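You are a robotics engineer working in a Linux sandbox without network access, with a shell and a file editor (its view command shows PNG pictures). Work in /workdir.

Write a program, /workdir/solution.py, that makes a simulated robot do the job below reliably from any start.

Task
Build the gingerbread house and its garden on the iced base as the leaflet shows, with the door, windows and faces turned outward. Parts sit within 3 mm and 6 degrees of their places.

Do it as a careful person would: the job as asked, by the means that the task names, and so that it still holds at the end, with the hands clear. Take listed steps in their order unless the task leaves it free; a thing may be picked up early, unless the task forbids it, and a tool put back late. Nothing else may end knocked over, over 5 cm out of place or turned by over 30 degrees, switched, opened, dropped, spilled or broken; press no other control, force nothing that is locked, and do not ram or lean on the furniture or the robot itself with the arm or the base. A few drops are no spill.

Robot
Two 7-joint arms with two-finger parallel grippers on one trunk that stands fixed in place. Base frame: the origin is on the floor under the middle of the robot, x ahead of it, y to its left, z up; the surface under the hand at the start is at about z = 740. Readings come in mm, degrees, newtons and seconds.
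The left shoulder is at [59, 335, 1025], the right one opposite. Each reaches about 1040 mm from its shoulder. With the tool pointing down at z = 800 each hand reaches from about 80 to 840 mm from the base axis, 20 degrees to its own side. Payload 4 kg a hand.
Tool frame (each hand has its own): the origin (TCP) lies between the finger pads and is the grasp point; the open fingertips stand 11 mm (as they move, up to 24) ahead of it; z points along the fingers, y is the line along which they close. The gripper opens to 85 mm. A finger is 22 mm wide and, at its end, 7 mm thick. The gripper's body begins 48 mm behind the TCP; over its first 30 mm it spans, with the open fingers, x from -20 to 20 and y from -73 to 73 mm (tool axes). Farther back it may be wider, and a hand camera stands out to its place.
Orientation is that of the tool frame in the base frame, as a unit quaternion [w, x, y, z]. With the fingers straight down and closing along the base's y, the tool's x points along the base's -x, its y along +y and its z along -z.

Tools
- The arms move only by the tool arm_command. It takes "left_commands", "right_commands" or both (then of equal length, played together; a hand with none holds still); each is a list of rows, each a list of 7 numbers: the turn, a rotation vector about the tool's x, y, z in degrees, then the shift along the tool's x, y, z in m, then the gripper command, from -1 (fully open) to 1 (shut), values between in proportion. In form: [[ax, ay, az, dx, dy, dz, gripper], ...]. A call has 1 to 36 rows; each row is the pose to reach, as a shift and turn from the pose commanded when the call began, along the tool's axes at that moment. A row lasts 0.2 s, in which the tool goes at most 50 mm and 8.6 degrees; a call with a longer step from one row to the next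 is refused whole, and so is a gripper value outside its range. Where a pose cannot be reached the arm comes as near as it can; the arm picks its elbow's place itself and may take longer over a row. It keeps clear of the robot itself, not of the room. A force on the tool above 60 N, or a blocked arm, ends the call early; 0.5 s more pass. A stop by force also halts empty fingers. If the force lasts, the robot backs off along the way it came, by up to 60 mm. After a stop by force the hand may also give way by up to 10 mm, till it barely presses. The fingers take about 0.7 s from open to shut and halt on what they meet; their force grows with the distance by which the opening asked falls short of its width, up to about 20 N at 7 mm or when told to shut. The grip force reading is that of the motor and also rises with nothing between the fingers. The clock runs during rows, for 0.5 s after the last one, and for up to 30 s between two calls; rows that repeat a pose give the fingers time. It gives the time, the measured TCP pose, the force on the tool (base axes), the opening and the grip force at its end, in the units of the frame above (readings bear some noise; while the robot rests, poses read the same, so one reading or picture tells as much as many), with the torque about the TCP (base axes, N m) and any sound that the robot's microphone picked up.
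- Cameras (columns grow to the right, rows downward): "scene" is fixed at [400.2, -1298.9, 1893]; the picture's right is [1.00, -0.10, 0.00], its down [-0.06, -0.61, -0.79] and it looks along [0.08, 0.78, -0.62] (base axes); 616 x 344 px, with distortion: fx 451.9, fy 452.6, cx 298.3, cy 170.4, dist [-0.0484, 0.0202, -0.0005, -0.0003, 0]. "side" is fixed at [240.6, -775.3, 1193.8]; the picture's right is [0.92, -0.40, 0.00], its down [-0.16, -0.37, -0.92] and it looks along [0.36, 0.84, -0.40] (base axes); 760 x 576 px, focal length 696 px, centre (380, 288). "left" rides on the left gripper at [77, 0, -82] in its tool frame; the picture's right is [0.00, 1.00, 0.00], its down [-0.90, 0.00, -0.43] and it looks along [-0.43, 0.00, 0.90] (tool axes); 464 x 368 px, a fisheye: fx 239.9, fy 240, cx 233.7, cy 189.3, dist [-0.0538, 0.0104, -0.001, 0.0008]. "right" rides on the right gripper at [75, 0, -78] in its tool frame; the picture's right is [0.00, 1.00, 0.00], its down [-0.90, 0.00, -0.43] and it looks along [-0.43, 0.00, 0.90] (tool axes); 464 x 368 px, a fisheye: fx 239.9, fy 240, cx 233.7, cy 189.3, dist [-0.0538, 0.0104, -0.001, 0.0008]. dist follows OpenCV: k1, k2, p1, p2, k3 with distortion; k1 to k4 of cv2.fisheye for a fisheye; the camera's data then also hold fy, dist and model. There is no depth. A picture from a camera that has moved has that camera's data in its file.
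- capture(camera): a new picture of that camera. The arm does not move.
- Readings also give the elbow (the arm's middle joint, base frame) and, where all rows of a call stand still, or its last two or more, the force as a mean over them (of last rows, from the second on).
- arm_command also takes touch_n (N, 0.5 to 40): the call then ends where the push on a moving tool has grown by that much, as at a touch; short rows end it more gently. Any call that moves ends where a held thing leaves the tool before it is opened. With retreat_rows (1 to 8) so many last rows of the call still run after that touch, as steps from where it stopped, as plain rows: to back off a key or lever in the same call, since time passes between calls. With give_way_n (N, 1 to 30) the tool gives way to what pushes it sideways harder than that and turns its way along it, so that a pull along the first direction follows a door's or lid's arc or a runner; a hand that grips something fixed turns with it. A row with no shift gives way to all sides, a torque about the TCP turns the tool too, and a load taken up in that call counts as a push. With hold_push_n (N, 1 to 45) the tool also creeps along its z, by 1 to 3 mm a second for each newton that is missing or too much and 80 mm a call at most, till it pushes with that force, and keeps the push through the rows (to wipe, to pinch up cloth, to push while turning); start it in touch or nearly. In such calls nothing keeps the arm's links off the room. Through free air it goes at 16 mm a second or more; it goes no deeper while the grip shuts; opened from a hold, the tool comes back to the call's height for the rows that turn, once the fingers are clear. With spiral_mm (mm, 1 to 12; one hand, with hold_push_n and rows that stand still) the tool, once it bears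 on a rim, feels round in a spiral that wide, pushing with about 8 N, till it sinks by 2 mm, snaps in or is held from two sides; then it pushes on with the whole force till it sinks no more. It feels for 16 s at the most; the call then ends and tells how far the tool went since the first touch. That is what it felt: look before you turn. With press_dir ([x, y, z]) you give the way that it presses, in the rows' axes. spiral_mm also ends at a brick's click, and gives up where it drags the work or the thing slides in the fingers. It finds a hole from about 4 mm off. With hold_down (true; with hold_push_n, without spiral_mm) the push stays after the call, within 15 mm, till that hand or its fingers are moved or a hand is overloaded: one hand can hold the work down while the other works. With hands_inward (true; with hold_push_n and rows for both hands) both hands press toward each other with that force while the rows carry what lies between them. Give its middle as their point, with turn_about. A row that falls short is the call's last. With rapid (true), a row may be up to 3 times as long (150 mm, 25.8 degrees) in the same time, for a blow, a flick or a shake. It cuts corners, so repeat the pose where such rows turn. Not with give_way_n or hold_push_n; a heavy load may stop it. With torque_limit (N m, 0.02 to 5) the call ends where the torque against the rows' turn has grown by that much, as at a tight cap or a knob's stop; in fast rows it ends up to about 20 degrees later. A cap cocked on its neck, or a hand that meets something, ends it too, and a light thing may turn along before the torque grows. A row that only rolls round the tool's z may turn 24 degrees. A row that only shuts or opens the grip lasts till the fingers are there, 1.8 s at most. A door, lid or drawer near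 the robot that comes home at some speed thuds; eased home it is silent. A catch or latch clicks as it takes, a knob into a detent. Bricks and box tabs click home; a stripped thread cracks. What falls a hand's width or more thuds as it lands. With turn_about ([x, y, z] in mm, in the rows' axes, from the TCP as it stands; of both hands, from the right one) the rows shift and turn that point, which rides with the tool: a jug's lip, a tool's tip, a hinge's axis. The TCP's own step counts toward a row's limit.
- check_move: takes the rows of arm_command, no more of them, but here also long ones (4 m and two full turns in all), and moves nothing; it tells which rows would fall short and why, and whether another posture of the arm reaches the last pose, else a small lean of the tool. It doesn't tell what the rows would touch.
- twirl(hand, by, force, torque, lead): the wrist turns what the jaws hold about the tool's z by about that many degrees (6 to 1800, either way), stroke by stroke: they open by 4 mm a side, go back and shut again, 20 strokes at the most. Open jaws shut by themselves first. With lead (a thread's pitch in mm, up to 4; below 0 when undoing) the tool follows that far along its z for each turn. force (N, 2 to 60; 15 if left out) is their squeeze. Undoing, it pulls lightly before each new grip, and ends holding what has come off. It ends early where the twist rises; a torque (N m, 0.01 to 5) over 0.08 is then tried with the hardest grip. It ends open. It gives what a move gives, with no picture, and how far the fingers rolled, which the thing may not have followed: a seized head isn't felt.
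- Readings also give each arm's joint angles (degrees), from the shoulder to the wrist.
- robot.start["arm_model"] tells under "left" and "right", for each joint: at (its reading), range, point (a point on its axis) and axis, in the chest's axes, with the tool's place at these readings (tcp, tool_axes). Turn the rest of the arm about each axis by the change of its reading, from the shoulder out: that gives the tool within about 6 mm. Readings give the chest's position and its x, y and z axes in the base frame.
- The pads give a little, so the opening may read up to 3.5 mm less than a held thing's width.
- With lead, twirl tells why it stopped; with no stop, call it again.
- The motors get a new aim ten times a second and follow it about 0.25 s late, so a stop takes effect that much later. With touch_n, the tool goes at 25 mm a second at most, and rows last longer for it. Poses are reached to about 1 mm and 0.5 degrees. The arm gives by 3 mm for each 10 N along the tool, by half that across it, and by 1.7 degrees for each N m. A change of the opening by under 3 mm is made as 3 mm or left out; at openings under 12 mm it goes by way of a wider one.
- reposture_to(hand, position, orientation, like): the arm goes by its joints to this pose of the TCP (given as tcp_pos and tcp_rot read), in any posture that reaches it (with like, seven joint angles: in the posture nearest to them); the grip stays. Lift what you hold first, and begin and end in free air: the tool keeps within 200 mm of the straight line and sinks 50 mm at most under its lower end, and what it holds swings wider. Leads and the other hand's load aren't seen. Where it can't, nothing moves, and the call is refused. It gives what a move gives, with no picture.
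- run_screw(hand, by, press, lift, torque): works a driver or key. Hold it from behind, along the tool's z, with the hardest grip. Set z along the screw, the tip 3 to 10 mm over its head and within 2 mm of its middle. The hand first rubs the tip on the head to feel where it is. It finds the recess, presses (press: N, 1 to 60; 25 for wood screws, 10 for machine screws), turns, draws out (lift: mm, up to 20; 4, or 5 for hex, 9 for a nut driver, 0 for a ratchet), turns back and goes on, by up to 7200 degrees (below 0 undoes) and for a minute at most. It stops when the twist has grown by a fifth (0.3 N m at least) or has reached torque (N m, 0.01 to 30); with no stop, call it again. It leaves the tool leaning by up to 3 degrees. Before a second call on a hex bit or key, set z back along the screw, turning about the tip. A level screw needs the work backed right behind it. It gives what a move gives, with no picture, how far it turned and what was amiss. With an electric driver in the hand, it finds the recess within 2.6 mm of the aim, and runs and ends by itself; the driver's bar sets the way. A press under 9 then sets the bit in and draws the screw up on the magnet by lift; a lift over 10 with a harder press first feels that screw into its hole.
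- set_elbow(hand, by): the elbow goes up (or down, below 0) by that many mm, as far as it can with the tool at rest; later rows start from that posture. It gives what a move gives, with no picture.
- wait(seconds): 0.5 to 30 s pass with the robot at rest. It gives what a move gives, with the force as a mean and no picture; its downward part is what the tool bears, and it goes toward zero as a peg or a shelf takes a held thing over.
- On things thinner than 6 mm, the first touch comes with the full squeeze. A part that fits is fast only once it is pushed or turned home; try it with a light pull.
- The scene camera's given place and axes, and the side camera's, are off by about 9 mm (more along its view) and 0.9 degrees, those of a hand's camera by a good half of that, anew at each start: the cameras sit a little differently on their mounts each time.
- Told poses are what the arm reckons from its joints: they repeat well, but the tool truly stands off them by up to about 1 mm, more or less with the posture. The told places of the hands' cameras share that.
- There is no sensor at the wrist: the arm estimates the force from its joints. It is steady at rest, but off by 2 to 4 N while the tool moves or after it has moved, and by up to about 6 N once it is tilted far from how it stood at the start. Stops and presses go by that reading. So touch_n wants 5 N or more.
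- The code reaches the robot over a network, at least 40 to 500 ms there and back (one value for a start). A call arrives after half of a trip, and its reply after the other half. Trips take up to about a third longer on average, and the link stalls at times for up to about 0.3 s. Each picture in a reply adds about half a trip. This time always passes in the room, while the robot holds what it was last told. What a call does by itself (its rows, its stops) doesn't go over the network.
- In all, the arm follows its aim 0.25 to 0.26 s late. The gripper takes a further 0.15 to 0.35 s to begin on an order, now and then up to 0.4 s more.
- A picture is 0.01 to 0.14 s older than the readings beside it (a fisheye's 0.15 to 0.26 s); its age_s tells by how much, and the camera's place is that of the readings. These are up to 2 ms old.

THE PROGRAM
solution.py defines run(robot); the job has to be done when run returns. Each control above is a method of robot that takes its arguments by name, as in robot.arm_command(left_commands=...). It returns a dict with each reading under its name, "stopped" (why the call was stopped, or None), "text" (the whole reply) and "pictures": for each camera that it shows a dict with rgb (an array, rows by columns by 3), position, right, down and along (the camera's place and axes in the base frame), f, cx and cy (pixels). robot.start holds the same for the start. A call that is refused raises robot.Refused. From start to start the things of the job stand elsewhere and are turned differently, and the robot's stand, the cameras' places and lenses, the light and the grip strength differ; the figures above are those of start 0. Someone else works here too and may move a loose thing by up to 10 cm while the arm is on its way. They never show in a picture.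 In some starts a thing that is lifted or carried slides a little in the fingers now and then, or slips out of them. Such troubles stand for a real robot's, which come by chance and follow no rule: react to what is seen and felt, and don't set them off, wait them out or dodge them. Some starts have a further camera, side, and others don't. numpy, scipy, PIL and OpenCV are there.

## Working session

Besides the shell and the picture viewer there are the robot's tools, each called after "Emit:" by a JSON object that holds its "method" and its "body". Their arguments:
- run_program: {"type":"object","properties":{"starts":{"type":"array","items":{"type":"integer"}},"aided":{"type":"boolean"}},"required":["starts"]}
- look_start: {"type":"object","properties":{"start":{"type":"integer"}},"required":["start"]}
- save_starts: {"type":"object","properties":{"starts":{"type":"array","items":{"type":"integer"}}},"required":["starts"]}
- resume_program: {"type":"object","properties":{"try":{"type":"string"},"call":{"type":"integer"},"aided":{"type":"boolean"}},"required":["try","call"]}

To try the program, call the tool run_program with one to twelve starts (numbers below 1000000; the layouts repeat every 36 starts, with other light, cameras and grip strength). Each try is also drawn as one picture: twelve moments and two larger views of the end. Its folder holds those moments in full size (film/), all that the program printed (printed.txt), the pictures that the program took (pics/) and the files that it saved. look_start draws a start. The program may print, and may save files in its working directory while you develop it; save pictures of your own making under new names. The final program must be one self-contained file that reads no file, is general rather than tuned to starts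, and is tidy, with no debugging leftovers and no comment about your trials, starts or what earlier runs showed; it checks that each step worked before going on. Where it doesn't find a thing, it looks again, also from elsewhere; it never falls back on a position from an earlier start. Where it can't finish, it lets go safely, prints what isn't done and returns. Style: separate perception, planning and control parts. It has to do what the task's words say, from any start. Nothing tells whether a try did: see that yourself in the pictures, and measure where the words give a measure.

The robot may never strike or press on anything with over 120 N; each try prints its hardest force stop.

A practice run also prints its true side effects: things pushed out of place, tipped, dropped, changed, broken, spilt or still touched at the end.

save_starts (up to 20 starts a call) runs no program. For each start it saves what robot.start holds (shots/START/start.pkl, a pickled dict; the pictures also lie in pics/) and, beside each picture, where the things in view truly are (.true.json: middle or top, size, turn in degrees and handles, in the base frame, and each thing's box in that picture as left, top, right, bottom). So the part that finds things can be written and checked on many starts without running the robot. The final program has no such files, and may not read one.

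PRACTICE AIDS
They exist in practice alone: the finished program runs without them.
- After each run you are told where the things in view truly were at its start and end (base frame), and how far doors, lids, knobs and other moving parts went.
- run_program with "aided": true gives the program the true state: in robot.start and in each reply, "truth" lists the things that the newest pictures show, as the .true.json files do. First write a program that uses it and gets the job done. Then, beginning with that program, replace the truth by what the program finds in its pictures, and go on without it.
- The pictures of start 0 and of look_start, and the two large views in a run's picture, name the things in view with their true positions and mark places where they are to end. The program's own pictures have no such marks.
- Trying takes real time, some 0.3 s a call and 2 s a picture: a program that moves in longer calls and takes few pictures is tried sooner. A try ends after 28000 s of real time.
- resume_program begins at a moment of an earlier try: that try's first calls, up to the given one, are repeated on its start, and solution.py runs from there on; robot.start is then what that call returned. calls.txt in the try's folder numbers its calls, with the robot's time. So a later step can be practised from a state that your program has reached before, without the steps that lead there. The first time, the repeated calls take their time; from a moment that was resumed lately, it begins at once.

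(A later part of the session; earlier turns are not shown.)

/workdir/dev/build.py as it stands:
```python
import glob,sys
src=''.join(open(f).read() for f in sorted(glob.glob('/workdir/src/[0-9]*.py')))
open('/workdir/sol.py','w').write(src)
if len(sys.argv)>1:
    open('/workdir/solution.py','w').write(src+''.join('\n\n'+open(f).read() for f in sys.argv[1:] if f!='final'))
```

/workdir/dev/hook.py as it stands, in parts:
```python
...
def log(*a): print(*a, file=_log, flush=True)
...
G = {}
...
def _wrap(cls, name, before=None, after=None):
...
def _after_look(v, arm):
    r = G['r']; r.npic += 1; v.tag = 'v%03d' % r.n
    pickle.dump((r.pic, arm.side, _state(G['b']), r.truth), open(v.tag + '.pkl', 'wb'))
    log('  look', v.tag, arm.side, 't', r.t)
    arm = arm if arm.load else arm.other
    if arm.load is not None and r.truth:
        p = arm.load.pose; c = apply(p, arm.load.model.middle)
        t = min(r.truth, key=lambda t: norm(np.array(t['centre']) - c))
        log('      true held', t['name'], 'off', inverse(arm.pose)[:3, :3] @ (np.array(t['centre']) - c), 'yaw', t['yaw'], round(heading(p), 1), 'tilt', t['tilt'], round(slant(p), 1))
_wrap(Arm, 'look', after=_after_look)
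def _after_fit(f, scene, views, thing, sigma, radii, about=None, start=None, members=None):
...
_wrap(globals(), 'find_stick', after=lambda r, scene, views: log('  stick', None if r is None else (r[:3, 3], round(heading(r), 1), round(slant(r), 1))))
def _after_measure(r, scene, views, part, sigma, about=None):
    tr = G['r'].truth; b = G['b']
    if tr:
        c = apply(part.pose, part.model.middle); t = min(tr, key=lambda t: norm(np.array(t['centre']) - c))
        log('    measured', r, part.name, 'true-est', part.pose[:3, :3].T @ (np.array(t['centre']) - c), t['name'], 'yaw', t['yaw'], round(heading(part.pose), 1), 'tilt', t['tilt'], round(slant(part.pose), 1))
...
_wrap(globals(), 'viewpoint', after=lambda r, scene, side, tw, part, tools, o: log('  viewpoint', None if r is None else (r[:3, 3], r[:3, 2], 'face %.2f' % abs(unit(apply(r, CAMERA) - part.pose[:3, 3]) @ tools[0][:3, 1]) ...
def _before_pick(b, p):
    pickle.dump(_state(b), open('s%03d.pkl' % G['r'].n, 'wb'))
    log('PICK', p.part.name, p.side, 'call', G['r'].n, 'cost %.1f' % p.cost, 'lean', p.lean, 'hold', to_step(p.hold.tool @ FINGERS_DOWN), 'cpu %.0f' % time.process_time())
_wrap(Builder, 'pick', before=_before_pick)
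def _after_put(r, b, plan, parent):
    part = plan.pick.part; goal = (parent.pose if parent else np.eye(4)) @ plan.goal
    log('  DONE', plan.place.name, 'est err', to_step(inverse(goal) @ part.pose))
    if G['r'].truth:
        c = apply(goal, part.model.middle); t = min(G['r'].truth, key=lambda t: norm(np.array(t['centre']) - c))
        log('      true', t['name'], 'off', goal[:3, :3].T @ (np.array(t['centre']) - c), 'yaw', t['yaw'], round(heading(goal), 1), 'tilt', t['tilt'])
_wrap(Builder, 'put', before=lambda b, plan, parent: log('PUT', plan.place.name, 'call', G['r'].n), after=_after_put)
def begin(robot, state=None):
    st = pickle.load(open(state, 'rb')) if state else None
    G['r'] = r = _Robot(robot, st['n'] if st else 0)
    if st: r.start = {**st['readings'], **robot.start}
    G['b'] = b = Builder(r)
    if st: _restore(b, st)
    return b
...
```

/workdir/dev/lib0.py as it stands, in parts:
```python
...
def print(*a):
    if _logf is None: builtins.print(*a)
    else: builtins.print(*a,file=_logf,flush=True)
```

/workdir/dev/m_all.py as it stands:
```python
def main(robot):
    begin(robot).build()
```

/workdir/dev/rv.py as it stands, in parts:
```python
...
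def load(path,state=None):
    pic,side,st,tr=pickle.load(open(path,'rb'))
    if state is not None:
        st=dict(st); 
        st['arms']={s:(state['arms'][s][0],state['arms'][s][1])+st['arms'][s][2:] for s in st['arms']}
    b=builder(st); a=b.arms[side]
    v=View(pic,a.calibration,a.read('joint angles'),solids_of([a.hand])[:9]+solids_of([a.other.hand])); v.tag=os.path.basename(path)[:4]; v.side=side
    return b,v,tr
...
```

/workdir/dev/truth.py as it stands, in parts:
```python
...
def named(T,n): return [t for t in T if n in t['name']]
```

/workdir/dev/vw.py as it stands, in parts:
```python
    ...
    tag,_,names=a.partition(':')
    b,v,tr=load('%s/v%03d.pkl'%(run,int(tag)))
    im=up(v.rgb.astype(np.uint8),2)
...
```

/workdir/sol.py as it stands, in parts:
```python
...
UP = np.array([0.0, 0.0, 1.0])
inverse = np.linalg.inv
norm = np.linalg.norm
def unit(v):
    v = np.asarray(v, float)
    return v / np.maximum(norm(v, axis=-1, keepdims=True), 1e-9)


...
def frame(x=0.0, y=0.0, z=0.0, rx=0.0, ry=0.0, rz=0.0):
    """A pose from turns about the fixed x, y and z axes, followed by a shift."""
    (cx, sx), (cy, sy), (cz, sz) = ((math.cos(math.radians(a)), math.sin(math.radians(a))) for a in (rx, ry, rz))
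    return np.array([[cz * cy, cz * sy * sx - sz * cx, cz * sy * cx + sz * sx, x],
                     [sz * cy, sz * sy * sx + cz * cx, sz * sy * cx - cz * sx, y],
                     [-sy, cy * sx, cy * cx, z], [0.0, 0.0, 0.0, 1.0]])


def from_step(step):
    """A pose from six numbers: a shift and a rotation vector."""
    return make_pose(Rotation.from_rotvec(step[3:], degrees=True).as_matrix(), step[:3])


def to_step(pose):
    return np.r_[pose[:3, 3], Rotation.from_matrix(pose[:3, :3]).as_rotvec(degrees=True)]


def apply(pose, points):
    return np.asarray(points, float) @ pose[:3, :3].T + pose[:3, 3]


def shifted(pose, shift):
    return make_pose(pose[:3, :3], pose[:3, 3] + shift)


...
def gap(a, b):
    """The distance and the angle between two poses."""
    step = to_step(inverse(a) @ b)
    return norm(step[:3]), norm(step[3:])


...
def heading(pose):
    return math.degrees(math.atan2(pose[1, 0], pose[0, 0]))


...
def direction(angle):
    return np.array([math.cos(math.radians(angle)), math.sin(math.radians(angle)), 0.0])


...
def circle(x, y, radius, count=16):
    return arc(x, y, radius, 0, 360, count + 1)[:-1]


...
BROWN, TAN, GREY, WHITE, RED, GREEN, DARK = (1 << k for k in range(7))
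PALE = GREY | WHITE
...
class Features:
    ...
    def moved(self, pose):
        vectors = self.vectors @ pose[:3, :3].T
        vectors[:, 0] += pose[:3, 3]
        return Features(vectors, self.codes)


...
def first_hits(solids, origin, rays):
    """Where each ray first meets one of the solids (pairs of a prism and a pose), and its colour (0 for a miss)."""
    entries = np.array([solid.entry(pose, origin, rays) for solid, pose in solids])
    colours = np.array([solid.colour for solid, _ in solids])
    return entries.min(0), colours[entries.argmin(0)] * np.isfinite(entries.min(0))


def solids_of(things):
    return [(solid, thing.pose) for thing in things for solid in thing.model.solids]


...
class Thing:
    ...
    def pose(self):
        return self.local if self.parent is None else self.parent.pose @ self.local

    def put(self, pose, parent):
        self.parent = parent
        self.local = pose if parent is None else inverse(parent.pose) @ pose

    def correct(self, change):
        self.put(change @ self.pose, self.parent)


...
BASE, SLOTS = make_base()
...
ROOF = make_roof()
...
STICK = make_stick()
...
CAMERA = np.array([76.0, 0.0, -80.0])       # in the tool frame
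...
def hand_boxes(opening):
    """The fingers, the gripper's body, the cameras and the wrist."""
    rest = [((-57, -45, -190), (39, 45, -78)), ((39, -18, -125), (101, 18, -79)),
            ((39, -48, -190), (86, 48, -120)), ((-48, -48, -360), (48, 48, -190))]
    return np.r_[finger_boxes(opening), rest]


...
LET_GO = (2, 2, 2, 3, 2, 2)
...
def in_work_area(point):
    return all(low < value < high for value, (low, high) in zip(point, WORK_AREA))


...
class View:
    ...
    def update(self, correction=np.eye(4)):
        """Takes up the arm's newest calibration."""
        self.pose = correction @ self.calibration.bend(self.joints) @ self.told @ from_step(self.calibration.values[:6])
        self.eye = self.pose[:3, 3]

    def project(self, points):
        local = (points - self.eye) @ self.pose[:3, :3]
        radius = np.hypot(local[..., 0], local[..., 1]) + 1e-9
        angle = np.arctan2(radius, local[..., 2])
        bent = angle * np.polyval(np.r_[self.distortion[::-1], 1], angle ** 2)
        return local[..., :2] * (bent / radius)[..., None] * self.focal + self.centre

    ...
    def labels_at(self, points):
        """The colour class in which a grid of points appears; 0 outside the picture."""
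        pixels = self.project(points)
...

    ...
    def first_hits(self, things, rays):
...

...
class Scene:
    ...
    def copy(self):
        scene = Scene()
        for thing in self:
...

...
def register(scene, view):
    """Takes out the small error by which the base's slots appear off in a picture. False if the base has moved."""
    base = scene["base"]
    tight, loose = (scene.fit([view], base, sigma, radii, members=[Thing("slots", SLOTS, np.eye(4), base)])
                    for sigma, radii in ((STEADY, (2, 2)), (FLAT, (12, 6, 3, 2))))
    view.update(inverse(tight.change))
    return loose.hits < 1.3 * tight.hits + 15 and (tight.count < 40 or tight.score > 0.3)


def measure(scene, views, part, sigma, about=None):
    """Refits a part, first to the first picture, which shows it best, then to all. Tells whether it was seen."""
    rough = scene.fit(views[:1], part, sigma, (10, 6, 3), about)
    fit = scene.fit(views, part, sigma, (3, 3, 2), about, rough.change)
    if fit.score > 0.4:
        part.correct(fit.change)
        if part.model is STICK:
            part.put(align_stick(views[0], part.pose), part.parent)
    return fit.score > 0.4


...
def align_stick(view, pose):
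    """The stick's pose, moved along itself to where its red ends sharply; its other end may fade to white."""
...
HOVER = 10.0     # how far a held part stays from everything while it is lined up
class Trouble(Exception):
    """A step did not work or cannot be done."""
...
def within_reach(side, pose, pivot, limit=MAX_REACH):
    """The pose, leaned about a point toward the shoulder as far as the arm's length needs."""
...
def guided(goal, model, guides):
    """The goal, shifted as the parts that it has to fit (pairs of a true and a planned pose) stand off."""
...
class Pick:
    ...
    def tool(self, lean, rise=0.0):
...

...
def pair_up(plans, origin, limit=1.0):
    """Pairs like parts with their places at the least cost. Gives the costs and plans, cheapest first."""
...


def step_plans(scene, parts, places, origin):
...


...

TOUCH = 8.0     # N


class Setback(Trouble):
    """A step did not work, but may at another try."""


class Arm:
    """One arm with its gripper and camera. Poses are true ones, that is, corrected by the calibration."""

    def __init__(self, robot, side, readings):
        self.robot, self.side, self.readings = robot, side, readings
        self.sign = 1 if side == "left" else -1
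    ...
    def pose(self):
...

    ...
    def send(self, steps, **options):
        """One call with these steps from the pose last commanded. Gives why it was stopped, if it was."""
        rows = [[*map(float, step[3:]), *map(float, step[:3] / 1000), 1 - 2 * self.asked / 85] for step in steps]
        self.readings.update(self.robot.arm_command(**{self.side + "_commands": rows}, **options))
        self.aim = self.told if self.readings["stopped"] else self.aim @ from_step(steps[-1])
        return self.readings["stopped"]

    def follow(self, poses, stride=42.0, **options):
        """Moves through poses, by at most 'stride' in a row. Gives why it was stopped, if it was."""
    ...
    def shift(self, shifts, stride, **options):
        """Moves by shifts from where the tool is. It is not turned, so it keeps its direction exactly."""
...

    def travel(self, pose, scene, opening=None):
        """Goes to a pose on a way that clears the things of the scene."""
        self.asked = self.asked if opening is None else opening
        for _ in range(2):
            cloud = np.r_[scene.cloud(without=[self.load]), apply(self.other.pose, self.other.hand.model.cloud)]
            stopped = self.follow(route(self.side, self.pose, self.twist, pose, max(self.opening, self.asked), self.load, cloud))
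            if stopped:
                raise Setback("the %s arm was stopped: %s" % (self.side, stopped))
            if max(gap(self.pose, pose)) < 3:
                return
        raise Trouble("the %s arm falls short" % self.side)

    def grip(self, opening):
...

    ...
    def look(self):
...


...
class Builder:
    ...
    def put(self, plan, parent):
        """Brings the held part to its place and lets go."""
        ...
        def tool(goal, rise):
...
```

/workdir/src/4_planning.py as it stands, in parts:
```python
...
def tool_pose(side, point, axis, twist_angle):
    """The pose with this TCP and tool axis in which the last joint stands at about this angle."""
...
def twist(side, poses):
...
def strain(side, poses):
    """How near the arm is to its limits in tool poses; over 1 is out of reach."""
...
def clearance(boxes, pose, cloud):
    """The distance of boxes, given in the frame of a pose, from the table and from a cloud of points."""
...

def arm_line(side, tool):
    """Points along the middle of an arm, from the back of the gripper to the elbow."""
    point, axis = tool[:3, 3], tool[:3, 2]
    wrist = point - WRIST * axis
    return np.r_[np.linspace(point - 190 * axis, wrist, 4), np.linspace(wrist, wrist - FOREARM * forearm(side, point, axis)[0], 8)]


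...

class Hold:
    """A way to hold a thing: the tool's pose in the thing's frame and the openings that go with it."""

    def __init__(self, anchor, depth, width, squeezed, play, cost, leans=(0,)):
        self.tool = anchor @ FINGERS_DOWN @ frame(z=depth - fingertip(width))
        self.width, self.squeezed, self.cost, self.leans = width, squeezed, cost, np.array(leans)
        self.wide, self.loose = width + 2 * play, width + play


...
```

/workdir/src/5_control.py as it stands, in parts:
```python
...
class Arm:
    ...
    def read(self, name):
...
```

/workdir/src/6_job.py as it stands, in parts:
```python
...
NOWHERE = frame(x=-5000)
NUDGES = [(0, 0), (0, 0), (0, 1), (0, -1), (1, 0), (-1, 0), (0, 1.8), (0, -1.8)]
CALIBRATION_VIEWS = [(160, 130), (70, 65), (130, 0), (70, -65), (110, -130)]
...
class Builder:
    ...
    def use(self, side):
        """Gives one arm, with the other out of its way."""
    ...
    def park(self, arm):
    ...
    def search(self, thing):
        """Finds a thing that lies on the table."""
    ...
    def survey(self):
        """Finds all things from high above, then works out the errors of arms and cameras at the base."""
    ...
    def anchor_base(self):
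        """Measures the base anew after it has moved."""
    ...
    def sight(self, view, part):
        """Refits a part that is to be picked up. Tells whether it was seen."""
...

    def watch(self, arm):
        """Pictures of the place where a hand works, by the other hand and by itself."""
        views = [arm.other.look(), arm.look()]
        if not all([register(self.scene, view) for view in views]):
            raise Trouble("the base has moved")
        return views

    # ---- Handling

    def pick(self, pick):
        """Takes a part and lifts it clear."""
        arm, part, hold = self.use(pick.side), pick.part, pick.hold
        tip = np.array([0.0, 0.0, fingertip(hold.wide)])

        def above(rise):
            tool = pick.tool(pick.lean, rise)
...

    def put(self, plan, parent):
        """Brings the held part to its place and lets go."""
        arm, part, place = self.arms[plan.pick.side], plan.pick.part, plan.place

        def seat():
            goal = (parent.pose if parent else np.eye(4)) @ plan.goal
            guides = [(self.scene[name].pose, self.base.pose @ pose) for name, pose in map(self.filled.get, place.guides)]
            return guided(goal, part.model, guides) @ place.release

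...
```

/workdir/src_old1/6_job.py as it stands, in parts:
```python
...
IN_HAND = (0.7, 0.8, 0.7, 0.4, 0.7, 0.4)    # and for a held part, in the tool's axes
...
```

```bash
cd /workdir && cat > dev/t13.py <<'E'
from dev.rv import *
import sys
def slide_scores(scene, view, part, tool):
    fan = np.array([(-math.sin(a), y, math.cos(a)) for y in np.arange(-0.09, 0.091, 0.012) for a in np.arange(-0.3, 1.3, 0.004)])
    rays = 140 * fan @ tool[:3, :3].T
    labels = view.labels_at(view.eye + rays[None])[0]
    behind, colours = view.first_hits([thing for thing in scene if thing is not part], rays)
    own = BROWN | GREEN
    evidence = ((labels & own > 0) & (colours & own == 0)) * 1.0 - (labels & PALE > 0)
    k = evidence != 0
    rays, behind, evidence = rays[k], behind[k], evidence[k]
    def score(x, z):
        return evidence[first_hits(solids_of([part]), view.eye - part.pose[:3, :3] @ (x, 0, z), rays)[0] < behind].sum()
    return score
if __name__=='__main__':
 for run in sys.argv[1:]:
  d=glob.glob('runs/%s*'%run)[0]; last=None
  for f in sorted(glob.glob(d+'/v*.pkl')):
    b,v,tr=load(f); arm=b.arms[v.side]
    if arm.load is None or arm.load.model in (ROOF,STICK): continue
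    t=arm.load; c=apply(t.pose,t.model.middle); T=min(tr,key=lambda t:norm(np.array(t['centre'])-c))
    B=named(tr,'base'); bo=np.array(B[0]['centre'])-apply(b.base.pose,BASE.middle) if B else bo
    off=t.pose[:3,:3].T@(np.array(T['centre'])-c-bo*(1,1,0)); sg=np.sign(t.pose[:3,0]@arm.pose[:3,0])
    if norm(off)>40: continue
    register(b.scene,v); t0=time.time()
    sc=slide_scores(b.scene,v,t,arm.pose)
    xs=np.arange(-8,8.1,1); zs=np.arange(-12,13,3) if last!=t.name else np.arange(-12,40,3)
    S=np.array([[sc(x*sg,z) for x in xs] for z in zs]); i,j=np.unravel_index(S.argmax(),S.shape)
    print(run[-2:],v.tag,t.name[:10].ljust(10),'HZ'[last==t.name],'true %4.1f %4.1f'%(off[0]*sg,off[2]),'best',xs[j],zs[i],'x at z0',xs[S[4].argmax()],int(S.max()),(S.max(1)-S.max()).astype(int)[:13],'%.1f'%(time.time()-t0))
    last=t.name
E
python -m dev.t13 017_start50 017_start57 017_start58 016
```

```text
50 v036 door gable H true  0.3  1.2 best -8.0 -6 x at z0 -6.0 607 [  -5   -8    0    0  -31  -91 -117 -122 -136] 1.9
50 v039 door gable Z true  2.0  0.7 best -3.0 -6 x at z0 -4.0 750 [ -18  -11    0   -1  -20  -50  -61  -68  -83  -92 -100 -122 -141] 2.4
50 v051 window gab H true  2.2  1.4 best -6.0 -12 x at z0 -1.0 632 [   0  -11  -33  -69  -73  -97 -115 -154 -188] 1.2
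50 v054 window gab Z true  2.4  0.8 best -1.0 -3 x at z0 0.0 797 [ -53  -29  -18    0   -7  -34  -70  -95 -117 -116 -104  -96 -108] 2.2
50 v066 rear wall  H true  1.2  0.6 best 0.0 3 x at z0 -1.0 930 [-76 -67 -54 -27  -5   0 -23 -45 -77] 0.9
50 v069 rear wall  Z true  0.4  0.9 best -1.0 0 x at z0 -1.0 738 [ -9  -7  -7  -6   0 -19 -17 -17 -15 -38 -51 -51 -43] 2.0
50 v080 front wall H true  4.3  0.6 best 2.0 3 x at z0 2.0 896 [-48 -36 -24 -13  -7   0 -18 -41 -73] 1.0
50 v083 front wall Z true  2.8  3.4 best 2.0 9 x at z0 1.0 846 [-92 -78 -79 -58 -38 -23 -10   0  -6 -28 -39 -54 -73] 2.0
50 v125 gingerbrea H true -6.7 -0.1 best 4.0 3 x at z0 4.0 439 [-78 -60 -53 -45 -26   0 -25 -50 -75] 1.2
57 v035 door gable H true -0.1  0.9 best -3.0 -3 x at z0 0.0 637 [-24 -10  -6   0 -13 -27 -37 -44 -48] 1.3
57 v038 door gable Z true -0.8  0.0 best -1.0 -3 x at z0 -2.0 767 [ -44  -18  -10    0  -39  -71 -118 -148 -159 -156 -161 -205 -234] 2.5
57 v050 window gab H true  1.3  0.6 best 3.0 0 x at z0 3.0 640 [-44 -42 -33 -27   0  -5 -11 -11  -6] 1.4
57 v053 window gab Z true -0.6  0.9 best -2.0 -3 x at z0 0.0 780 [ -81  -49   -3    0   -6  -22  -45  -65  -90 -116 -135 -141 -147] 2.5
57 v064 front wall H true  0.6  0.4 best -1.0 3 x at z0 -1.0 374 [-22 -26 -20 -19 -10   0 -15 -37 -49] 1.1
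57 v067 front wall Z true  0.6  0.5 best 0.0 27 x at z0 -1.0 856 [-182 -154 -129 -104  -90  -82  -71  -63  -58  -49  -43  -31  -16] 2.3
57 v080 rear wall  H true  0.6  0.2 best -4.0 -12 x at z0 -2.0 364 [  0 -10 -15 -11  -9 -16 -21 -33 -53] 1.3
57 v083 rear wall  Z true  0.5  0.6 best -1.0 3 x at z0 -1.0 648 [-42 -39 -35 -16  -1   0 -16 -14 -20 -12  -9 -32 -49] 2.2
57 v140 snowman    H true -2.5 -0.1 best 7.0 9 x at z0 0.0 348 [-64 -51 -36 -25 -17 -11  -3   0 -26] 1.1
57 v143 snowman    Z true -2.1  0.2 best 2.0 3 x at z0 1.0 377 [-70 -57 -48 -32 -15   0  -8 -14 -26 -36 -54 -62 -67] 2.2
57 v155 forked tre H true -2.1  1.1 best -3.0 -6 x at z0 -2.0 406 [-10  -6   0  -3  -5  -7  -2 -18 -39] 1.2
57 v158 forked tre Z true -1.5  1.2 best -1.0 3 x at z0 0.0 523 [-50 -31 -16 -12  -4   0  -4  -4  -7 -16 -17 -25 -34] 2.2
58 v038 door gable H true  1.6 -0.1 best -8.0 -12 x at z0 1.0 735 [   0    0  -14  -36  -57  -91 -137 -207 -235] 1.6
58 v041 door gable Z true  2.0 -0.1 best 1.0 0 x at z0 1.0 1006 [-174 -115  -66  -40    0   -3  -28  -59 -117 -157 -179 -184 -204] 3.2
58 v053 window gab H true  4.7  0.4 best -8.0 -9 x at z0 -3.0 701 [  -5    0  -34  -52  -93 -115 -158 -216 -270] 2.2
58 v056 window gab Z true  2.7  1.4 best 1.0 0 x at z0 1.0 996 [-144 -111  -71  -48    0   -2  -27  -62 -110 -139 -178 -197 -206] 3.5
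58 v067 front wall H true -0.3 -0.0 best -3.0 -12 x at z0 -3.0 823 [   0  -23  -48  -79 -104 -155 -191 -218 -238] 1.6
58 v070 front wall Z true -0.2  0.1 best -2.0 -3 x at z0 -2.0 953 [ -83  -44  -18    0  -11  -24  -39  -53  -76  -92 -104 -131 -151] 2.1
58 v083 rear wall  H true -3.2 -0.4 best -6.0 -12 x at z0 -5.0 818 [   0   -3   -4  -18  -43  -58  -82 -121 -142] 1.3
58 v086 rear wall  Z true -3.0  4.3 best -6.0 -3 x at z0 -5.0 932 [ -60  -46   -1    0   -8  -14  -12  -31  -56  -78 -108 -129 -178] 1.9
58 v127 gingerbrea H true  1.5  0.3 best 0.0 -3 x at z0 1.0 397 [-64 -36 -14   0  -8 -29 -41 -73 -81] 1.1
58 v130 gingerbrea Z true  0.8 -0.1 best 0.0 0 x at z0 0.0 417 [ -69  -54  -39   -5    0   -7  -12  -20  -35  -51  -73 -114 -189] 2.3
58 v141 snowman    H true  1.2  0.4 best 3.0 3 x at z0 -1.0 445 [-79 -57 -36 -17  -6   0 -38 -56 -76] 0.9
58 v144 snowman    Z true  1.9 -1.2 best 1.0 0 x at z0 1.0 414 [ -69  -40  -19   -7    0   -5  -28  -50  -68  -91 -120 -158 -184] 1.6
58 v155 forked tre H true  1.9  0.0 best 8.0 6 x at z0 1.0 582 [-88 -60 -46 -15  -4  -6   0 -15 -40] 1.0
58 v158 forked tre Z true  2.7 -0.3 best 4.0 3 x at z0 3.0 646 [ -99  -87  -68  -44  -10    0  -16  -40  -69 -105 -135 -186 -227] 1.7
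```

```bash
cd /workdir && cat > dev/t14.py <<'E'
from dev.rv import *
import sys
ims=[]
for a in sys.argv[1:]:
    run,tag=a.split(':'); d=glob.glob('runs/017_start%s*'%run)[0] if len(run)==2 else glob.glob('runs/%s*'%run)[0]
    b,v,tr=load('%s/v%03d.pkl'%(d,int(tag))); arm=b.arms[v.side]; t=arm.load
    im=up(v.rgb.astype(np.uint8),3); raw=im.copy()
    o=t.model.solids[0]; P=apply(t.pose@o.place,np.c_[o.corners,np.zeros(len(o.corners))])
    for p in v.project(P): cv2.circle(im,tuple(int((x+.5)*3) for x in p),2,(0,255,0),-1)
    c=im[:,3*194:3*274].copy(); cv2.putText(c,a,(3,20),0,.7,(255,255,0),2); ims.append(c)
sv('a',np.hstack(ims))
E
python -m dev.t14 57:64 57:67 58:83 58:86 50:83 57:35 58:53 57:140
```

```text
(no output)
```

View /workdir/v/a.png

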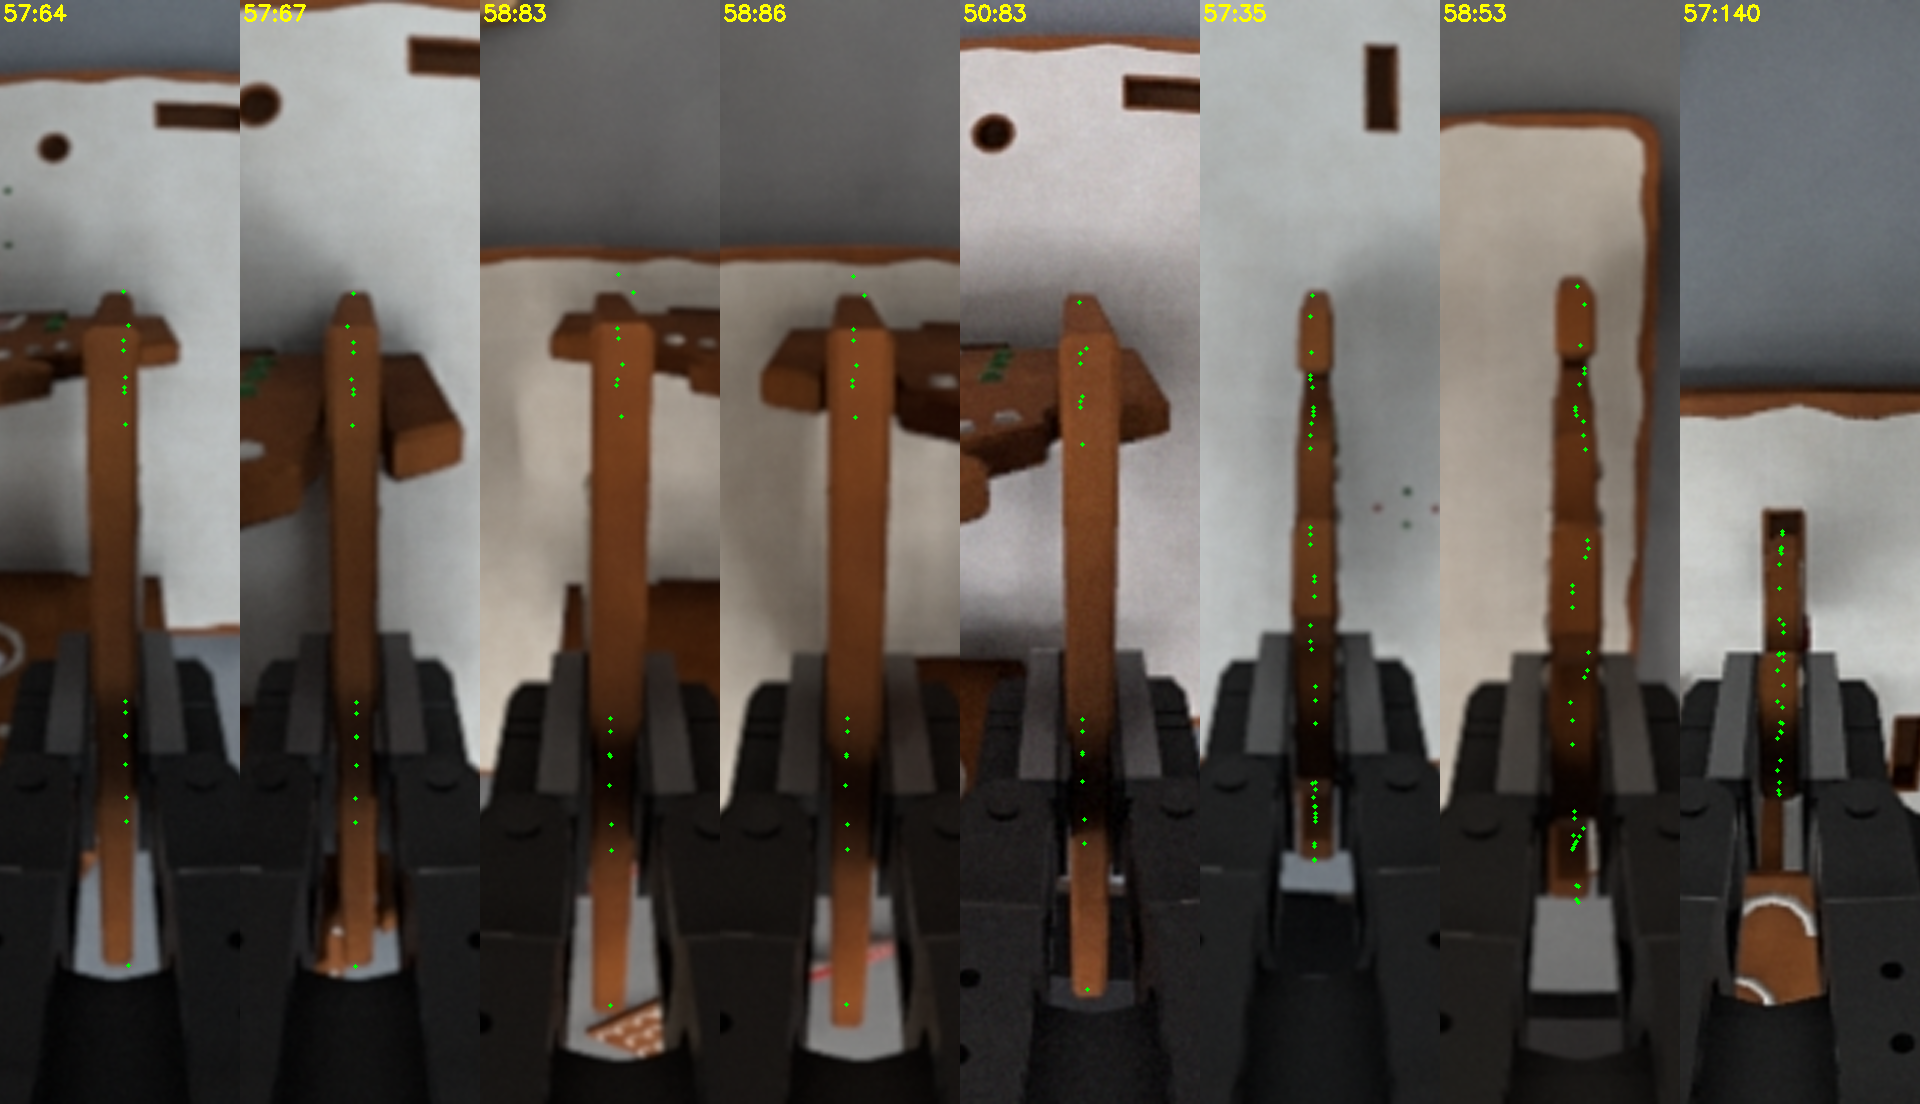

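```bash
cd /workdir && cp -r src src_old2 && grep -n -A12 "PUT left wall" runs/017_start58/log.txt | sed -e 's/ j \[.*\] tw/ tw/' -e 's/  */ /g' | cut -c1-220; grep -E "DONE|PICK|Trouble|Setback" runs/017_start5[78]/log.txt | tail -32 | sed -e 's/  */ /g' | cut -c6-110 | grep -v -E "gable|wall|roof"; grep -h "grip" runs/017_start5*/log.txt runs/018*/log.txt | awk '$4<7' | awk '{printf "%.2f/%s/%s  ", $4,$5,$6}'
```

```text
137:PUT left wall call 80
138- move 82 left [562.86 -76.42 918.22] err [ 0.5 0.36 -0.36 0.16 -0.05 -0.18] F [-0.9, -0.7, -0.8] w 6.7 4.2 tw 42 t 158.0 
139- look v083 left t 158.0
140- true held gingerbread wall off [-4.73 -1.52 0.35] yaw 92.0 91.5 tilt 1 0.2
141- fit rear wall [-0. -0.94 0.11 -0.05 -0.11 -0.13] 29/34
142- fit base [ 0.01 0.05 -0. 0. 0. 0.01] 93/112
143- fit base [ 0.23 0.14 0. -0. 0. 0.18] 94/112
144- move 84 left [561.91 -76.46 913.33] err [-0.54 0.57 0.24 0.19 -0.08 0.27] F [-1.1, -1.3, -0.8] w 6.7 4.4 tw 42 t 159.6 
145- !! call 85 arm_command stopped in row 20 (left hand): the force on the tool changed by as much as was asked; the commanded pose now lies on the row's line, as far along as the tool got []
146- text: time_s: 164.2 | left_tcp_pos: [562.4, -74.3, 863.3] | left_tcp_rot: [0.0, 0.714, -0.7, 0.002] | left_ft_force: [0.6, -2.5, -1.6] | left_ft_torque: [0.47, 0.21, 0.03] | left_gripper_width: 6.7 | left_finger_for
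147- move 85 left [561.67 -76.56 830.53] err [ 0.33 -0.07 -33.52 0.13 -0.05 0.19] F [0.6, -2.5, -1.6] w 6.7 4.1 tw 41 t 164.2 stopped in row 20 (left hand): the force on the tool changed by as much as was asked; the comm
148- look v086 left t 164.2
149- true held gingerbread wall off [-4.52 -0.34 -4.3 ] yaw 91.0 91.1 tilt 0 0.2
017_start57/log.txt:PICK gingerbread man right call 117 cost 0.6 lean 0 hold [ 2.57 -0. 69.11 18.82 0. 17
017_start57/log.txt: DONE gingerbread man est err [ 1.47 -1.04 0.31 -0.59 -0.11 -0.1 ]
017_start57/log.txt:PICK snowman right call 132 cost 0.3 lean 0 hold [ 0. -0. 59.38 0. -0. 180. ] cpu 27
017_start57/log.txt: DONE snowman est err [ 0.77 1.2 0.47 1.32 -0.05 0.14]
017_start57/log.txt:PICK forked tree right call 146 cost 2.3 lean 6 hold [ 0. -0. 70.38 0. -0. 180. ] cpu
017_start57/log.txt: DONE forked tree est err [ 0.27 -0.36 -0.11 -0.06 0.14 0.16]
017_start57/log.txt:PICK peppermint stick left call 161 cost 2.8 lean 0 hold [12.07 0. 22.75 0. 12. 0. ] 
017_start57/log.txt:PICK peppermint stick left call 169 cost 2.8 lean 0 hold [12.07 0. 22.75 0. 12. 0. ] 
017_start57/log.txt: raise Trouble("out of reach")
017_start57/log.txt:<run_path>.Trouble: out of reach
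017_start58/log.txt:PICK gingerbread man right call 118 cost 0.4 lean 0 hold [ 2.57 0. 69.11 0. 12. 0. ] 
017_start58/log.txt: DONE gingerbread man est err [-0.58 0.27 1.15 0.07 0.45 0.16]
017_start58/log.txt:PICK snowman right call 133 cost 0.0 lean 0 hold [-0. 0. 59.38 0. -0. 0. ] cpu 29
017_start58/log.txt: DONE snowman est err [-0.51 1.33 0.61 1.24 0.08 -0.19]
017_start58/log.txt:PICK forked tree right call 147 cost 0.8 lean 0 hold [-0. 0. 70.38 0. -0. 0. ] cpu 30
017_start58/log.txt: DONE forked tree est err [-0.73 -0.14 0.1 -0.21 -0.09 -0.25]
017_start58/log.txt: raise Trouble("out of reach")
017_start58/log.txt:<run_path>.Trouble: out of reach
6.40/6.8/4.0  6.40/7.1/3.5  6.40/7.1/2.8  6.40/7.1/3.1  6.40/6.8/2.3  6.40/6.7/3.6  6.40/7.3/2.6  6.40/7.3/2.0  6.40/6.7/2.5  6.40/7.3/0.0  6.40/6.7/0.8  6.40/7.3/1.9  6.40/7.3/4.6  6.40/7.3/3.9  6.40/6.7/3.5  6.40/6.7/4.1  6.40/7.3/4.8  6.40/6.7/3.4  6.40/7.3/4.1  6.40/6.8/4.3  6.40/6.8/3.3  6.40/6.8/2.8  6.40/7.1/3.1  6.40/7.2/3.4  6.40/6.8/3.4  6.40/7.2/3.4  6.40/6.7/3.2  6.40/7.3/2.8  6.40/7.3/2.0  6.40/7.3/3.2  6.40/7.3/4.8  6.40/7.3/4.1  
```

```bash
cd /workdir && cat > /tmp/ed1.py <<'E'
import sys; sys.path.insert(0,'/workdir')
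from dev.ed import sub
sub(3,'''    """Takes out the small error by which the base's slots appear off in a picture. False if the base has moved."""
''','''    """Lines a picture up with the base's slots, or follows a base that has slid a little. False if it is not there."""
''')
sub(3,'''    view.update(inverse(tight.change))
    return loose.hits < 1.3 * tight.hits + 15 and (tight.count < 40 or tight.score > 0.3)


def measure(scene, views, part, sigma, about=None):
    """Refits a part, first to the first picture, which shows it best, then to all. Tells whether it was seen."""
    rough = scene.fit(views[:1], part, sigma, (10, 6, 3), about)
    fit = scene.fit(views, part, sigma, (3, 3, 2), about, rough.change)
    if fit.score > 0.4:
        part.correct(fit.change)
        if part.model is STICK:
            part.put(align_stick(views[0], part.pose), part.parent)
    return fit.score > 0.4
''','''    if loose.score > 0.5 and loose.hits > 1.3 * tight.hits + 15:
        base.correct(loose.change)
        return True
    view.update(inverse(tight.change))
    return tight.count < 40 or tight.score > 0.3


def measure(scene, view, part, sigma, about=None):
    """Refits a part. Tells whether it was seen."""
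    fit = scene.fit([view], part, sigma, (10, 6, 3, 2), about)
    if fit.score > 0.4:
        part.correct(fit.change)
        if part.model is STICK:
            part.put(align_stick(view, part.pose), part.parent)
    return fit.score > 0.4


def measure_edge_on(scene, view, part, tool, shifts, rises):
    """Finds how a cookie has slid in its plane between the fingers, from where its brown ends in the picture."""
    fan = [(-math.sin(angle), side, math.cos(angle)) for side in (-0.008, 0.008) for angle in np.arange(-0.3, 1.3, 0.002)]
    rays = 140 * np.array(fan) @ tool[:3, :3].T
    labels, own = view.labels_at(view.eye + rays[None])[0], BROWN | GREEN
    behind, colours = view.first_hits([thing for thing in scene if thing is not part], rays)
    evidence = ((labels & own > 0) & (colours & own == 0)) * 1.0 - (labels & PALE > 0)

    def worth(slide):
        covered = first_hits(solids_of([part]), view.eye - part.pose[:3, :3] @ slide, rays)[0] < behind
        return evidence[covered].sum() - np.abs(slide) @ (1.5, 0, 1.5)

    best = max(itertools.product(shifts, [0], rises), key=worth)
    part.put(part.pose @ frame(*best), part.parent)
''')
s=open('/workdir/src/4_planning.py').read()
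a=s.index('def arm_line'); b=s.index('class Hold:')
s=s[:a]+'''def viewpoints(scene, side, twist_now, part):
    """Poses from which a hand's camera sees a part face on, the best first and each from another side."""
    target = apply(part.pose, part.model.middle)
    normal = part.pose[:3, 2] if part.model in (ROOF, STICK) else part.pose[:3, 1]
    cloud, others = scene.cloud(), solids_of([thing for thing in scene if thing is not part])
    axes = [-direction(turn) * direction(tilt)[1] - UP * direction(tilt)[0] for turn in range(0, 360, 30) for tilt in (10, 28)]
    poses = np.array([tool_pose(side, target - axis * distance, axis, angle)
                      for axis in axes for distance in (110, 150) for angle in range(-135, 136, 45)])
    poses = poses[strain(side, poses) < 0.95]
    eyes, points = poses[:, :3, :3] @ CAMERA + poses[:, :3, 3], apply(part.pose, part.model.cloud[::5])
    seen = (first_hits(others, eye, points - eye)[0] > 0.99 for eye in eyes)
    worth = (np.abs(unit(eyes - target) @ normal) * [share.mean() for share in seen]
             - norm(eyes - target, axis=1) / 1000 - np.abs(twist(side, poses) - twist_now) / 1500)
    taken = []
    for k in np.argsort(-worth):
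        if all(norm(eyes[k] - eye) > 110 for eye in taken) and clearance(hand_boxes(85), poses[k], cloud) >= 20:
            taken.append(eyes[k])
            yield poses[k]


'''+s[b:]
open('/workdir/src/4_planning.py','w').write(s)
sub(4,'''        self.wide, self.loose = width + 2 * play, width + play
''','''        self.wide, self.loose, self.by_faces = width + 2 * play, width + play, width == 7
''')
E
python /tmp/ed1.py && grep -n "def shift" -A5 src/5_control.py
```

```text
69:    def shift(self, shifts, stride, **options):
70-        """Moves by shifts from where the tool is. It is not turned, so it keeps its direction exactly."""
71-        start = make_pose((self.pose @ inverse(self.told) @ self.aim)[:3, :3], self.pose[:3, 3])
72-        return self.follow([shifted(start, shift) for shift in shifts], stride, **options)
73-
74-    def travel(self, pose, scene, opening=None):
```

```bash
cd /workdir && cat > /tmp/ed2.py <<'E'
import sys; sys.path.insert(0,'/workdir')
from dev.ed import sub
sub(5,'''TOUCH = 8.0     # N
''','''TOUCH = 7.0     # N
''')
sub(5,'''        self.aim = self.told if self.readings["stopped"] else self.aim @ from_step(steps[-1])
        return self.readings["stopped"]
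''','''        stopped = self.readings["stopped"]
        self.aim = self.told if stopped else self.aim @ from_step(steps[-1])
        if self.load and self.read("finger_force") < 0.4:
            part = self.unload(None)
            raise Dropped("the %s slipped out of the hand" % part.name, part)
        return stopped

    def unload(self, support):
        part, self.load = self.load, None
        part.put(part.pose, support)
        return part
''')
sub(5,'''    """A step did not work, but may at another try."""
''','''    """A step did not work, but may at another try."""


class Dropped(Setback):
    def __init__(self, message, part):
        super().__init__(message)
        self.part = part
''')
sub(5,'''        raise Trouble("the %s arm falls short" % self.side)
''','''        raise Setback("the %s arm falls short" % self.side)
''')
sub(5,'> 1.4:','> 1.7:')
s=open('/workdir/src/6_job.py').read()
a=s.index('    def watch(self'); b=s.index('    # ---- Handling')
s=s[:a].rstrip()+'\n\n'+s[b:]
a=s.index('    def put(self'); 
s=s[:a]+'''    def seat(self, plan, support):
        """Where the held part is let go."""
        goal = (support.pose if support else np.eye(4)) @ plan.goal
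        guides = [(self.scene[name].pose, self.base.pose @ pose) for name, pose in map(self.filled.get, plan.place.guides)]
        return guided(goal, plan.pick.part.model, guides) @ plan.place.release

    def watch(self, plan, support, hovering):
        """Measures the held part and what it goes into, with the hand's own camera. False if the base is not there."""
        arm, part = self.arms[plan.pick.side], plan.pick.part
        view = arm.look()
        if support is self.base and not register(self.scene, view):
            return False
        for name in plan.place.guides * hovering:
            self.sight(view, self.scene[self.filled[name][0]])
        if plan.pick.hold.by_faces:
            shifts, rises = (np.arange(-8, 8.1, 0.5), (-8, -4, 0)) if hovering else ([0], range(0, 40, 2))
            measure_edge_on(self.scene, view, part, arm.pose, shifts, rises)
        else:
            measure(self.scene, view, part, IN_HAND, arm.pose @ frame(z=12))
        return True

    def put(self, plan, support):
        """Brings the held part to its place and lets go once it is in."""
        arm, part, place = self.arms[plan.pick.side], plan.pick.part, plan.place

        def tool(goal, rise):
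            return goal @ frame(z=rise) @ inverse(part.local)

        for nudge in NUDGES:
            hover = tool(self.seat(plan, support), place.depth + HOVER)
            if max(gap(arm.pose, hover)) > 6:
                self.use(arm.side).travel(hover, self.scene)
            if not self.watch(plan, support, True):
                self.anchor_base()
                continue
            goal = self.seat(plan, support) @ frame(*nudge)
            arm.follow([tool(goal, place.depth + HOVER), tool(goal, place.depth + 3)], 5)
            arm.shift([apply(goal, (0, 0, rise)) - part.pose[:3, 3] for rise in (place.entry + 2, 0)], 2.5, touch_n=TOUCH)
            if self.watch(plan, support, False) and (inverse(goal) @ part.pose)[2, 3] < 5.5:
                return self.let_go(plan, support)
            arm.shift([goal[:3, 2] * (place.depth + HOVER - (inverse(goal) @ part.pose)[2, 3])], 5)
        raise Setback("the %s does not go in" % part.name)

    def let_go(self, plan, support):
        arm = self.arms[plan.pick.side]
        away = arm.unload(support).pose[:3, 2]
        arm.grip(plan.pick.hold.loose)
        back = shifted(arm.pose, away * 50)
        arm.follow([shifted(arm.pose, away * 25), within_reach(arm.side, back, back[:3, 3])], 10)

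    def check(self, plan):
        """Makes sure that a part which was let go sits in its place."""
        arm, part = self.arms[plan.pick.side], plan.pick.part
        part.put(self.base.pose @ plan.goal, self.base)
        for pose in itertools.islice(viewpoints(self.scene, arm.side, arm.twist, part), 3):
            arm.travel(pose, self.scene, 85.0)
            view = arm.look()
            if register(self.scene, view) and measure(self.scene, view, part, LET_GO):
                distance, angle = gap(part.local @ frame(*part.model.middle), plan.goal @ frame(*part.model.middle))
                if distance < 3 and angle < 6:
                    return
        print("the %s does not sit in its place" % part.name)

    def fill(self, places):
        """Fills the places of one step."""
        setbacks = 0
        while places := [place for place in places if place.name not in self.filled]:
            used = [name for name, _ in self.filled.values()]
            parts = [t for t in self.scene if t.model is places[0].model and t.name not in used]
            if not in_work_area(parts[0].pose[:3, 3]):
                self.search(parts[0])
            plan = pair_up(step_plans(self.scene, parts, places, self.base.pose), self.base.pose)[0][1]
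            if plan is None:
                print("out of reach")
                return
            try:
                self.pick(plan.pick)
            except Setback as setback:
                print(setback)
                if (setbacks := setbacks + 1) > 5:
                    raise
                continue
            self.put(plan, self.base)
            self.check(plan)
            self.filled[plan.place.name] = plan.pick.part.name, plan.goal

    def build(self):
        self.survey()
        for places in self.steps:
            self.fill(places)
        for arm in self.arms.values():
            self.park(arm)


def run(robot):
    Builder(robot).build()
'''
s=s.replace("NUDGES = [(0, 0), (0, 0), (0, 1), (0, -1), (1, 0), (-1, 0), (0, 1.8), (0, -1.8)]","NUDGES = [(0, 0), (0, 0), (1.8, 0), (-1.8, 0), (0, 1.4), (0, -1.4)]")
open('/workdir/src/6_job.py','w').write(s)
h=open('/workdir/dev/hook.py').read()
a=h.index('def _after_measure'); b=h.index('def _before_pick')
h=h[:a]+'''def _true(part, pose=None):
    tr = G['r'].truth; pose = part.pose if pose is None else pose
    if not tr: return ''
    B = [t for t in tr if 'iced' in t['name']]
    if B: G['bo'] = (np.array(B[0]['centre']) - apply(G['b'].base.pose, BASE.middle)) * (1, 1, 0)
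    c = apply(pose, part.model.middle); t = min(tr, key=lambda t: norm(np.array(t['centre']) - c))
    return 'true %s %s dyaw %.1f tilt %s' % (t['name'][-8:], pose[:3, :3].T @ (np.array(t['centre']) - c - G.get('bo', 0)), (t['yaw'] - heading(pose) + 45) % 90 - 45, t['tilt'])
_wrap(globals(), 'measure', after=lambda r, scene, view, part, sigma, about=None: log('    measured', r, part.name, _true(part)))
_wrap(globals(), 'measure_edge_on', before=lambda scene, view, part, *a: G.update(p0=part.pose), after=lambda r, scene, view, part, *a: log('    slid', to_step(inverse(G['p0']) @ part.pose)[:3], _true(part)))
'''+h[b:]
a=h.index('def _after_put'); b=h.index('def begin')
h=h[:a]+'''def _after_check(r, b, plan):
    part = plan.pick.part; goal = b.base.pose @ plan.goal
    log('  DONE', plan.place.name, 'est err', to_step(inverse(goal) @ part.pose), _true(part, goal))
_wrap(Builder, 'put', before=lambda b, plan, parent: (log('PUT', plan.place.name, 'call', G['r'].n)))
_wrap(Builder, 'check', after=_after_check)
_print = print
def print(*a): _print(*a); log('SAY', *a)
'''+h[b:]
a=h.index('    arm = arm if arm.load else arm.other'); b=h.index("_wrap(Arm, 'look'")
h=h[:a]+h[b:]
open('/workdir/dev/hook.py','w').write(h)
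E
python /tmp/ed2.py && python dev/build.py dev/hook.py dev/m_all.py && python -c "import solution" && cat > dev/sm.sh <<'E'
#!/bin/bash
# summary of runs: sm.sh RUN [pattern]
for d in runs/$1*; do echo "== $d"; grep -E "${2:-DONE|SAY|END|Trouble|Setback|Error|!!}" $d/log.txt | sed -e 's/  */ /g' -e 's/\[ /[/g' -e 's/; the commanded.*//' -e 's/the force on the tool changed by as much as was asked/touch/' | cut -c1-${W:-140}; done
E
chmod +x dev/sm.sh
```

```text
(no output)
```

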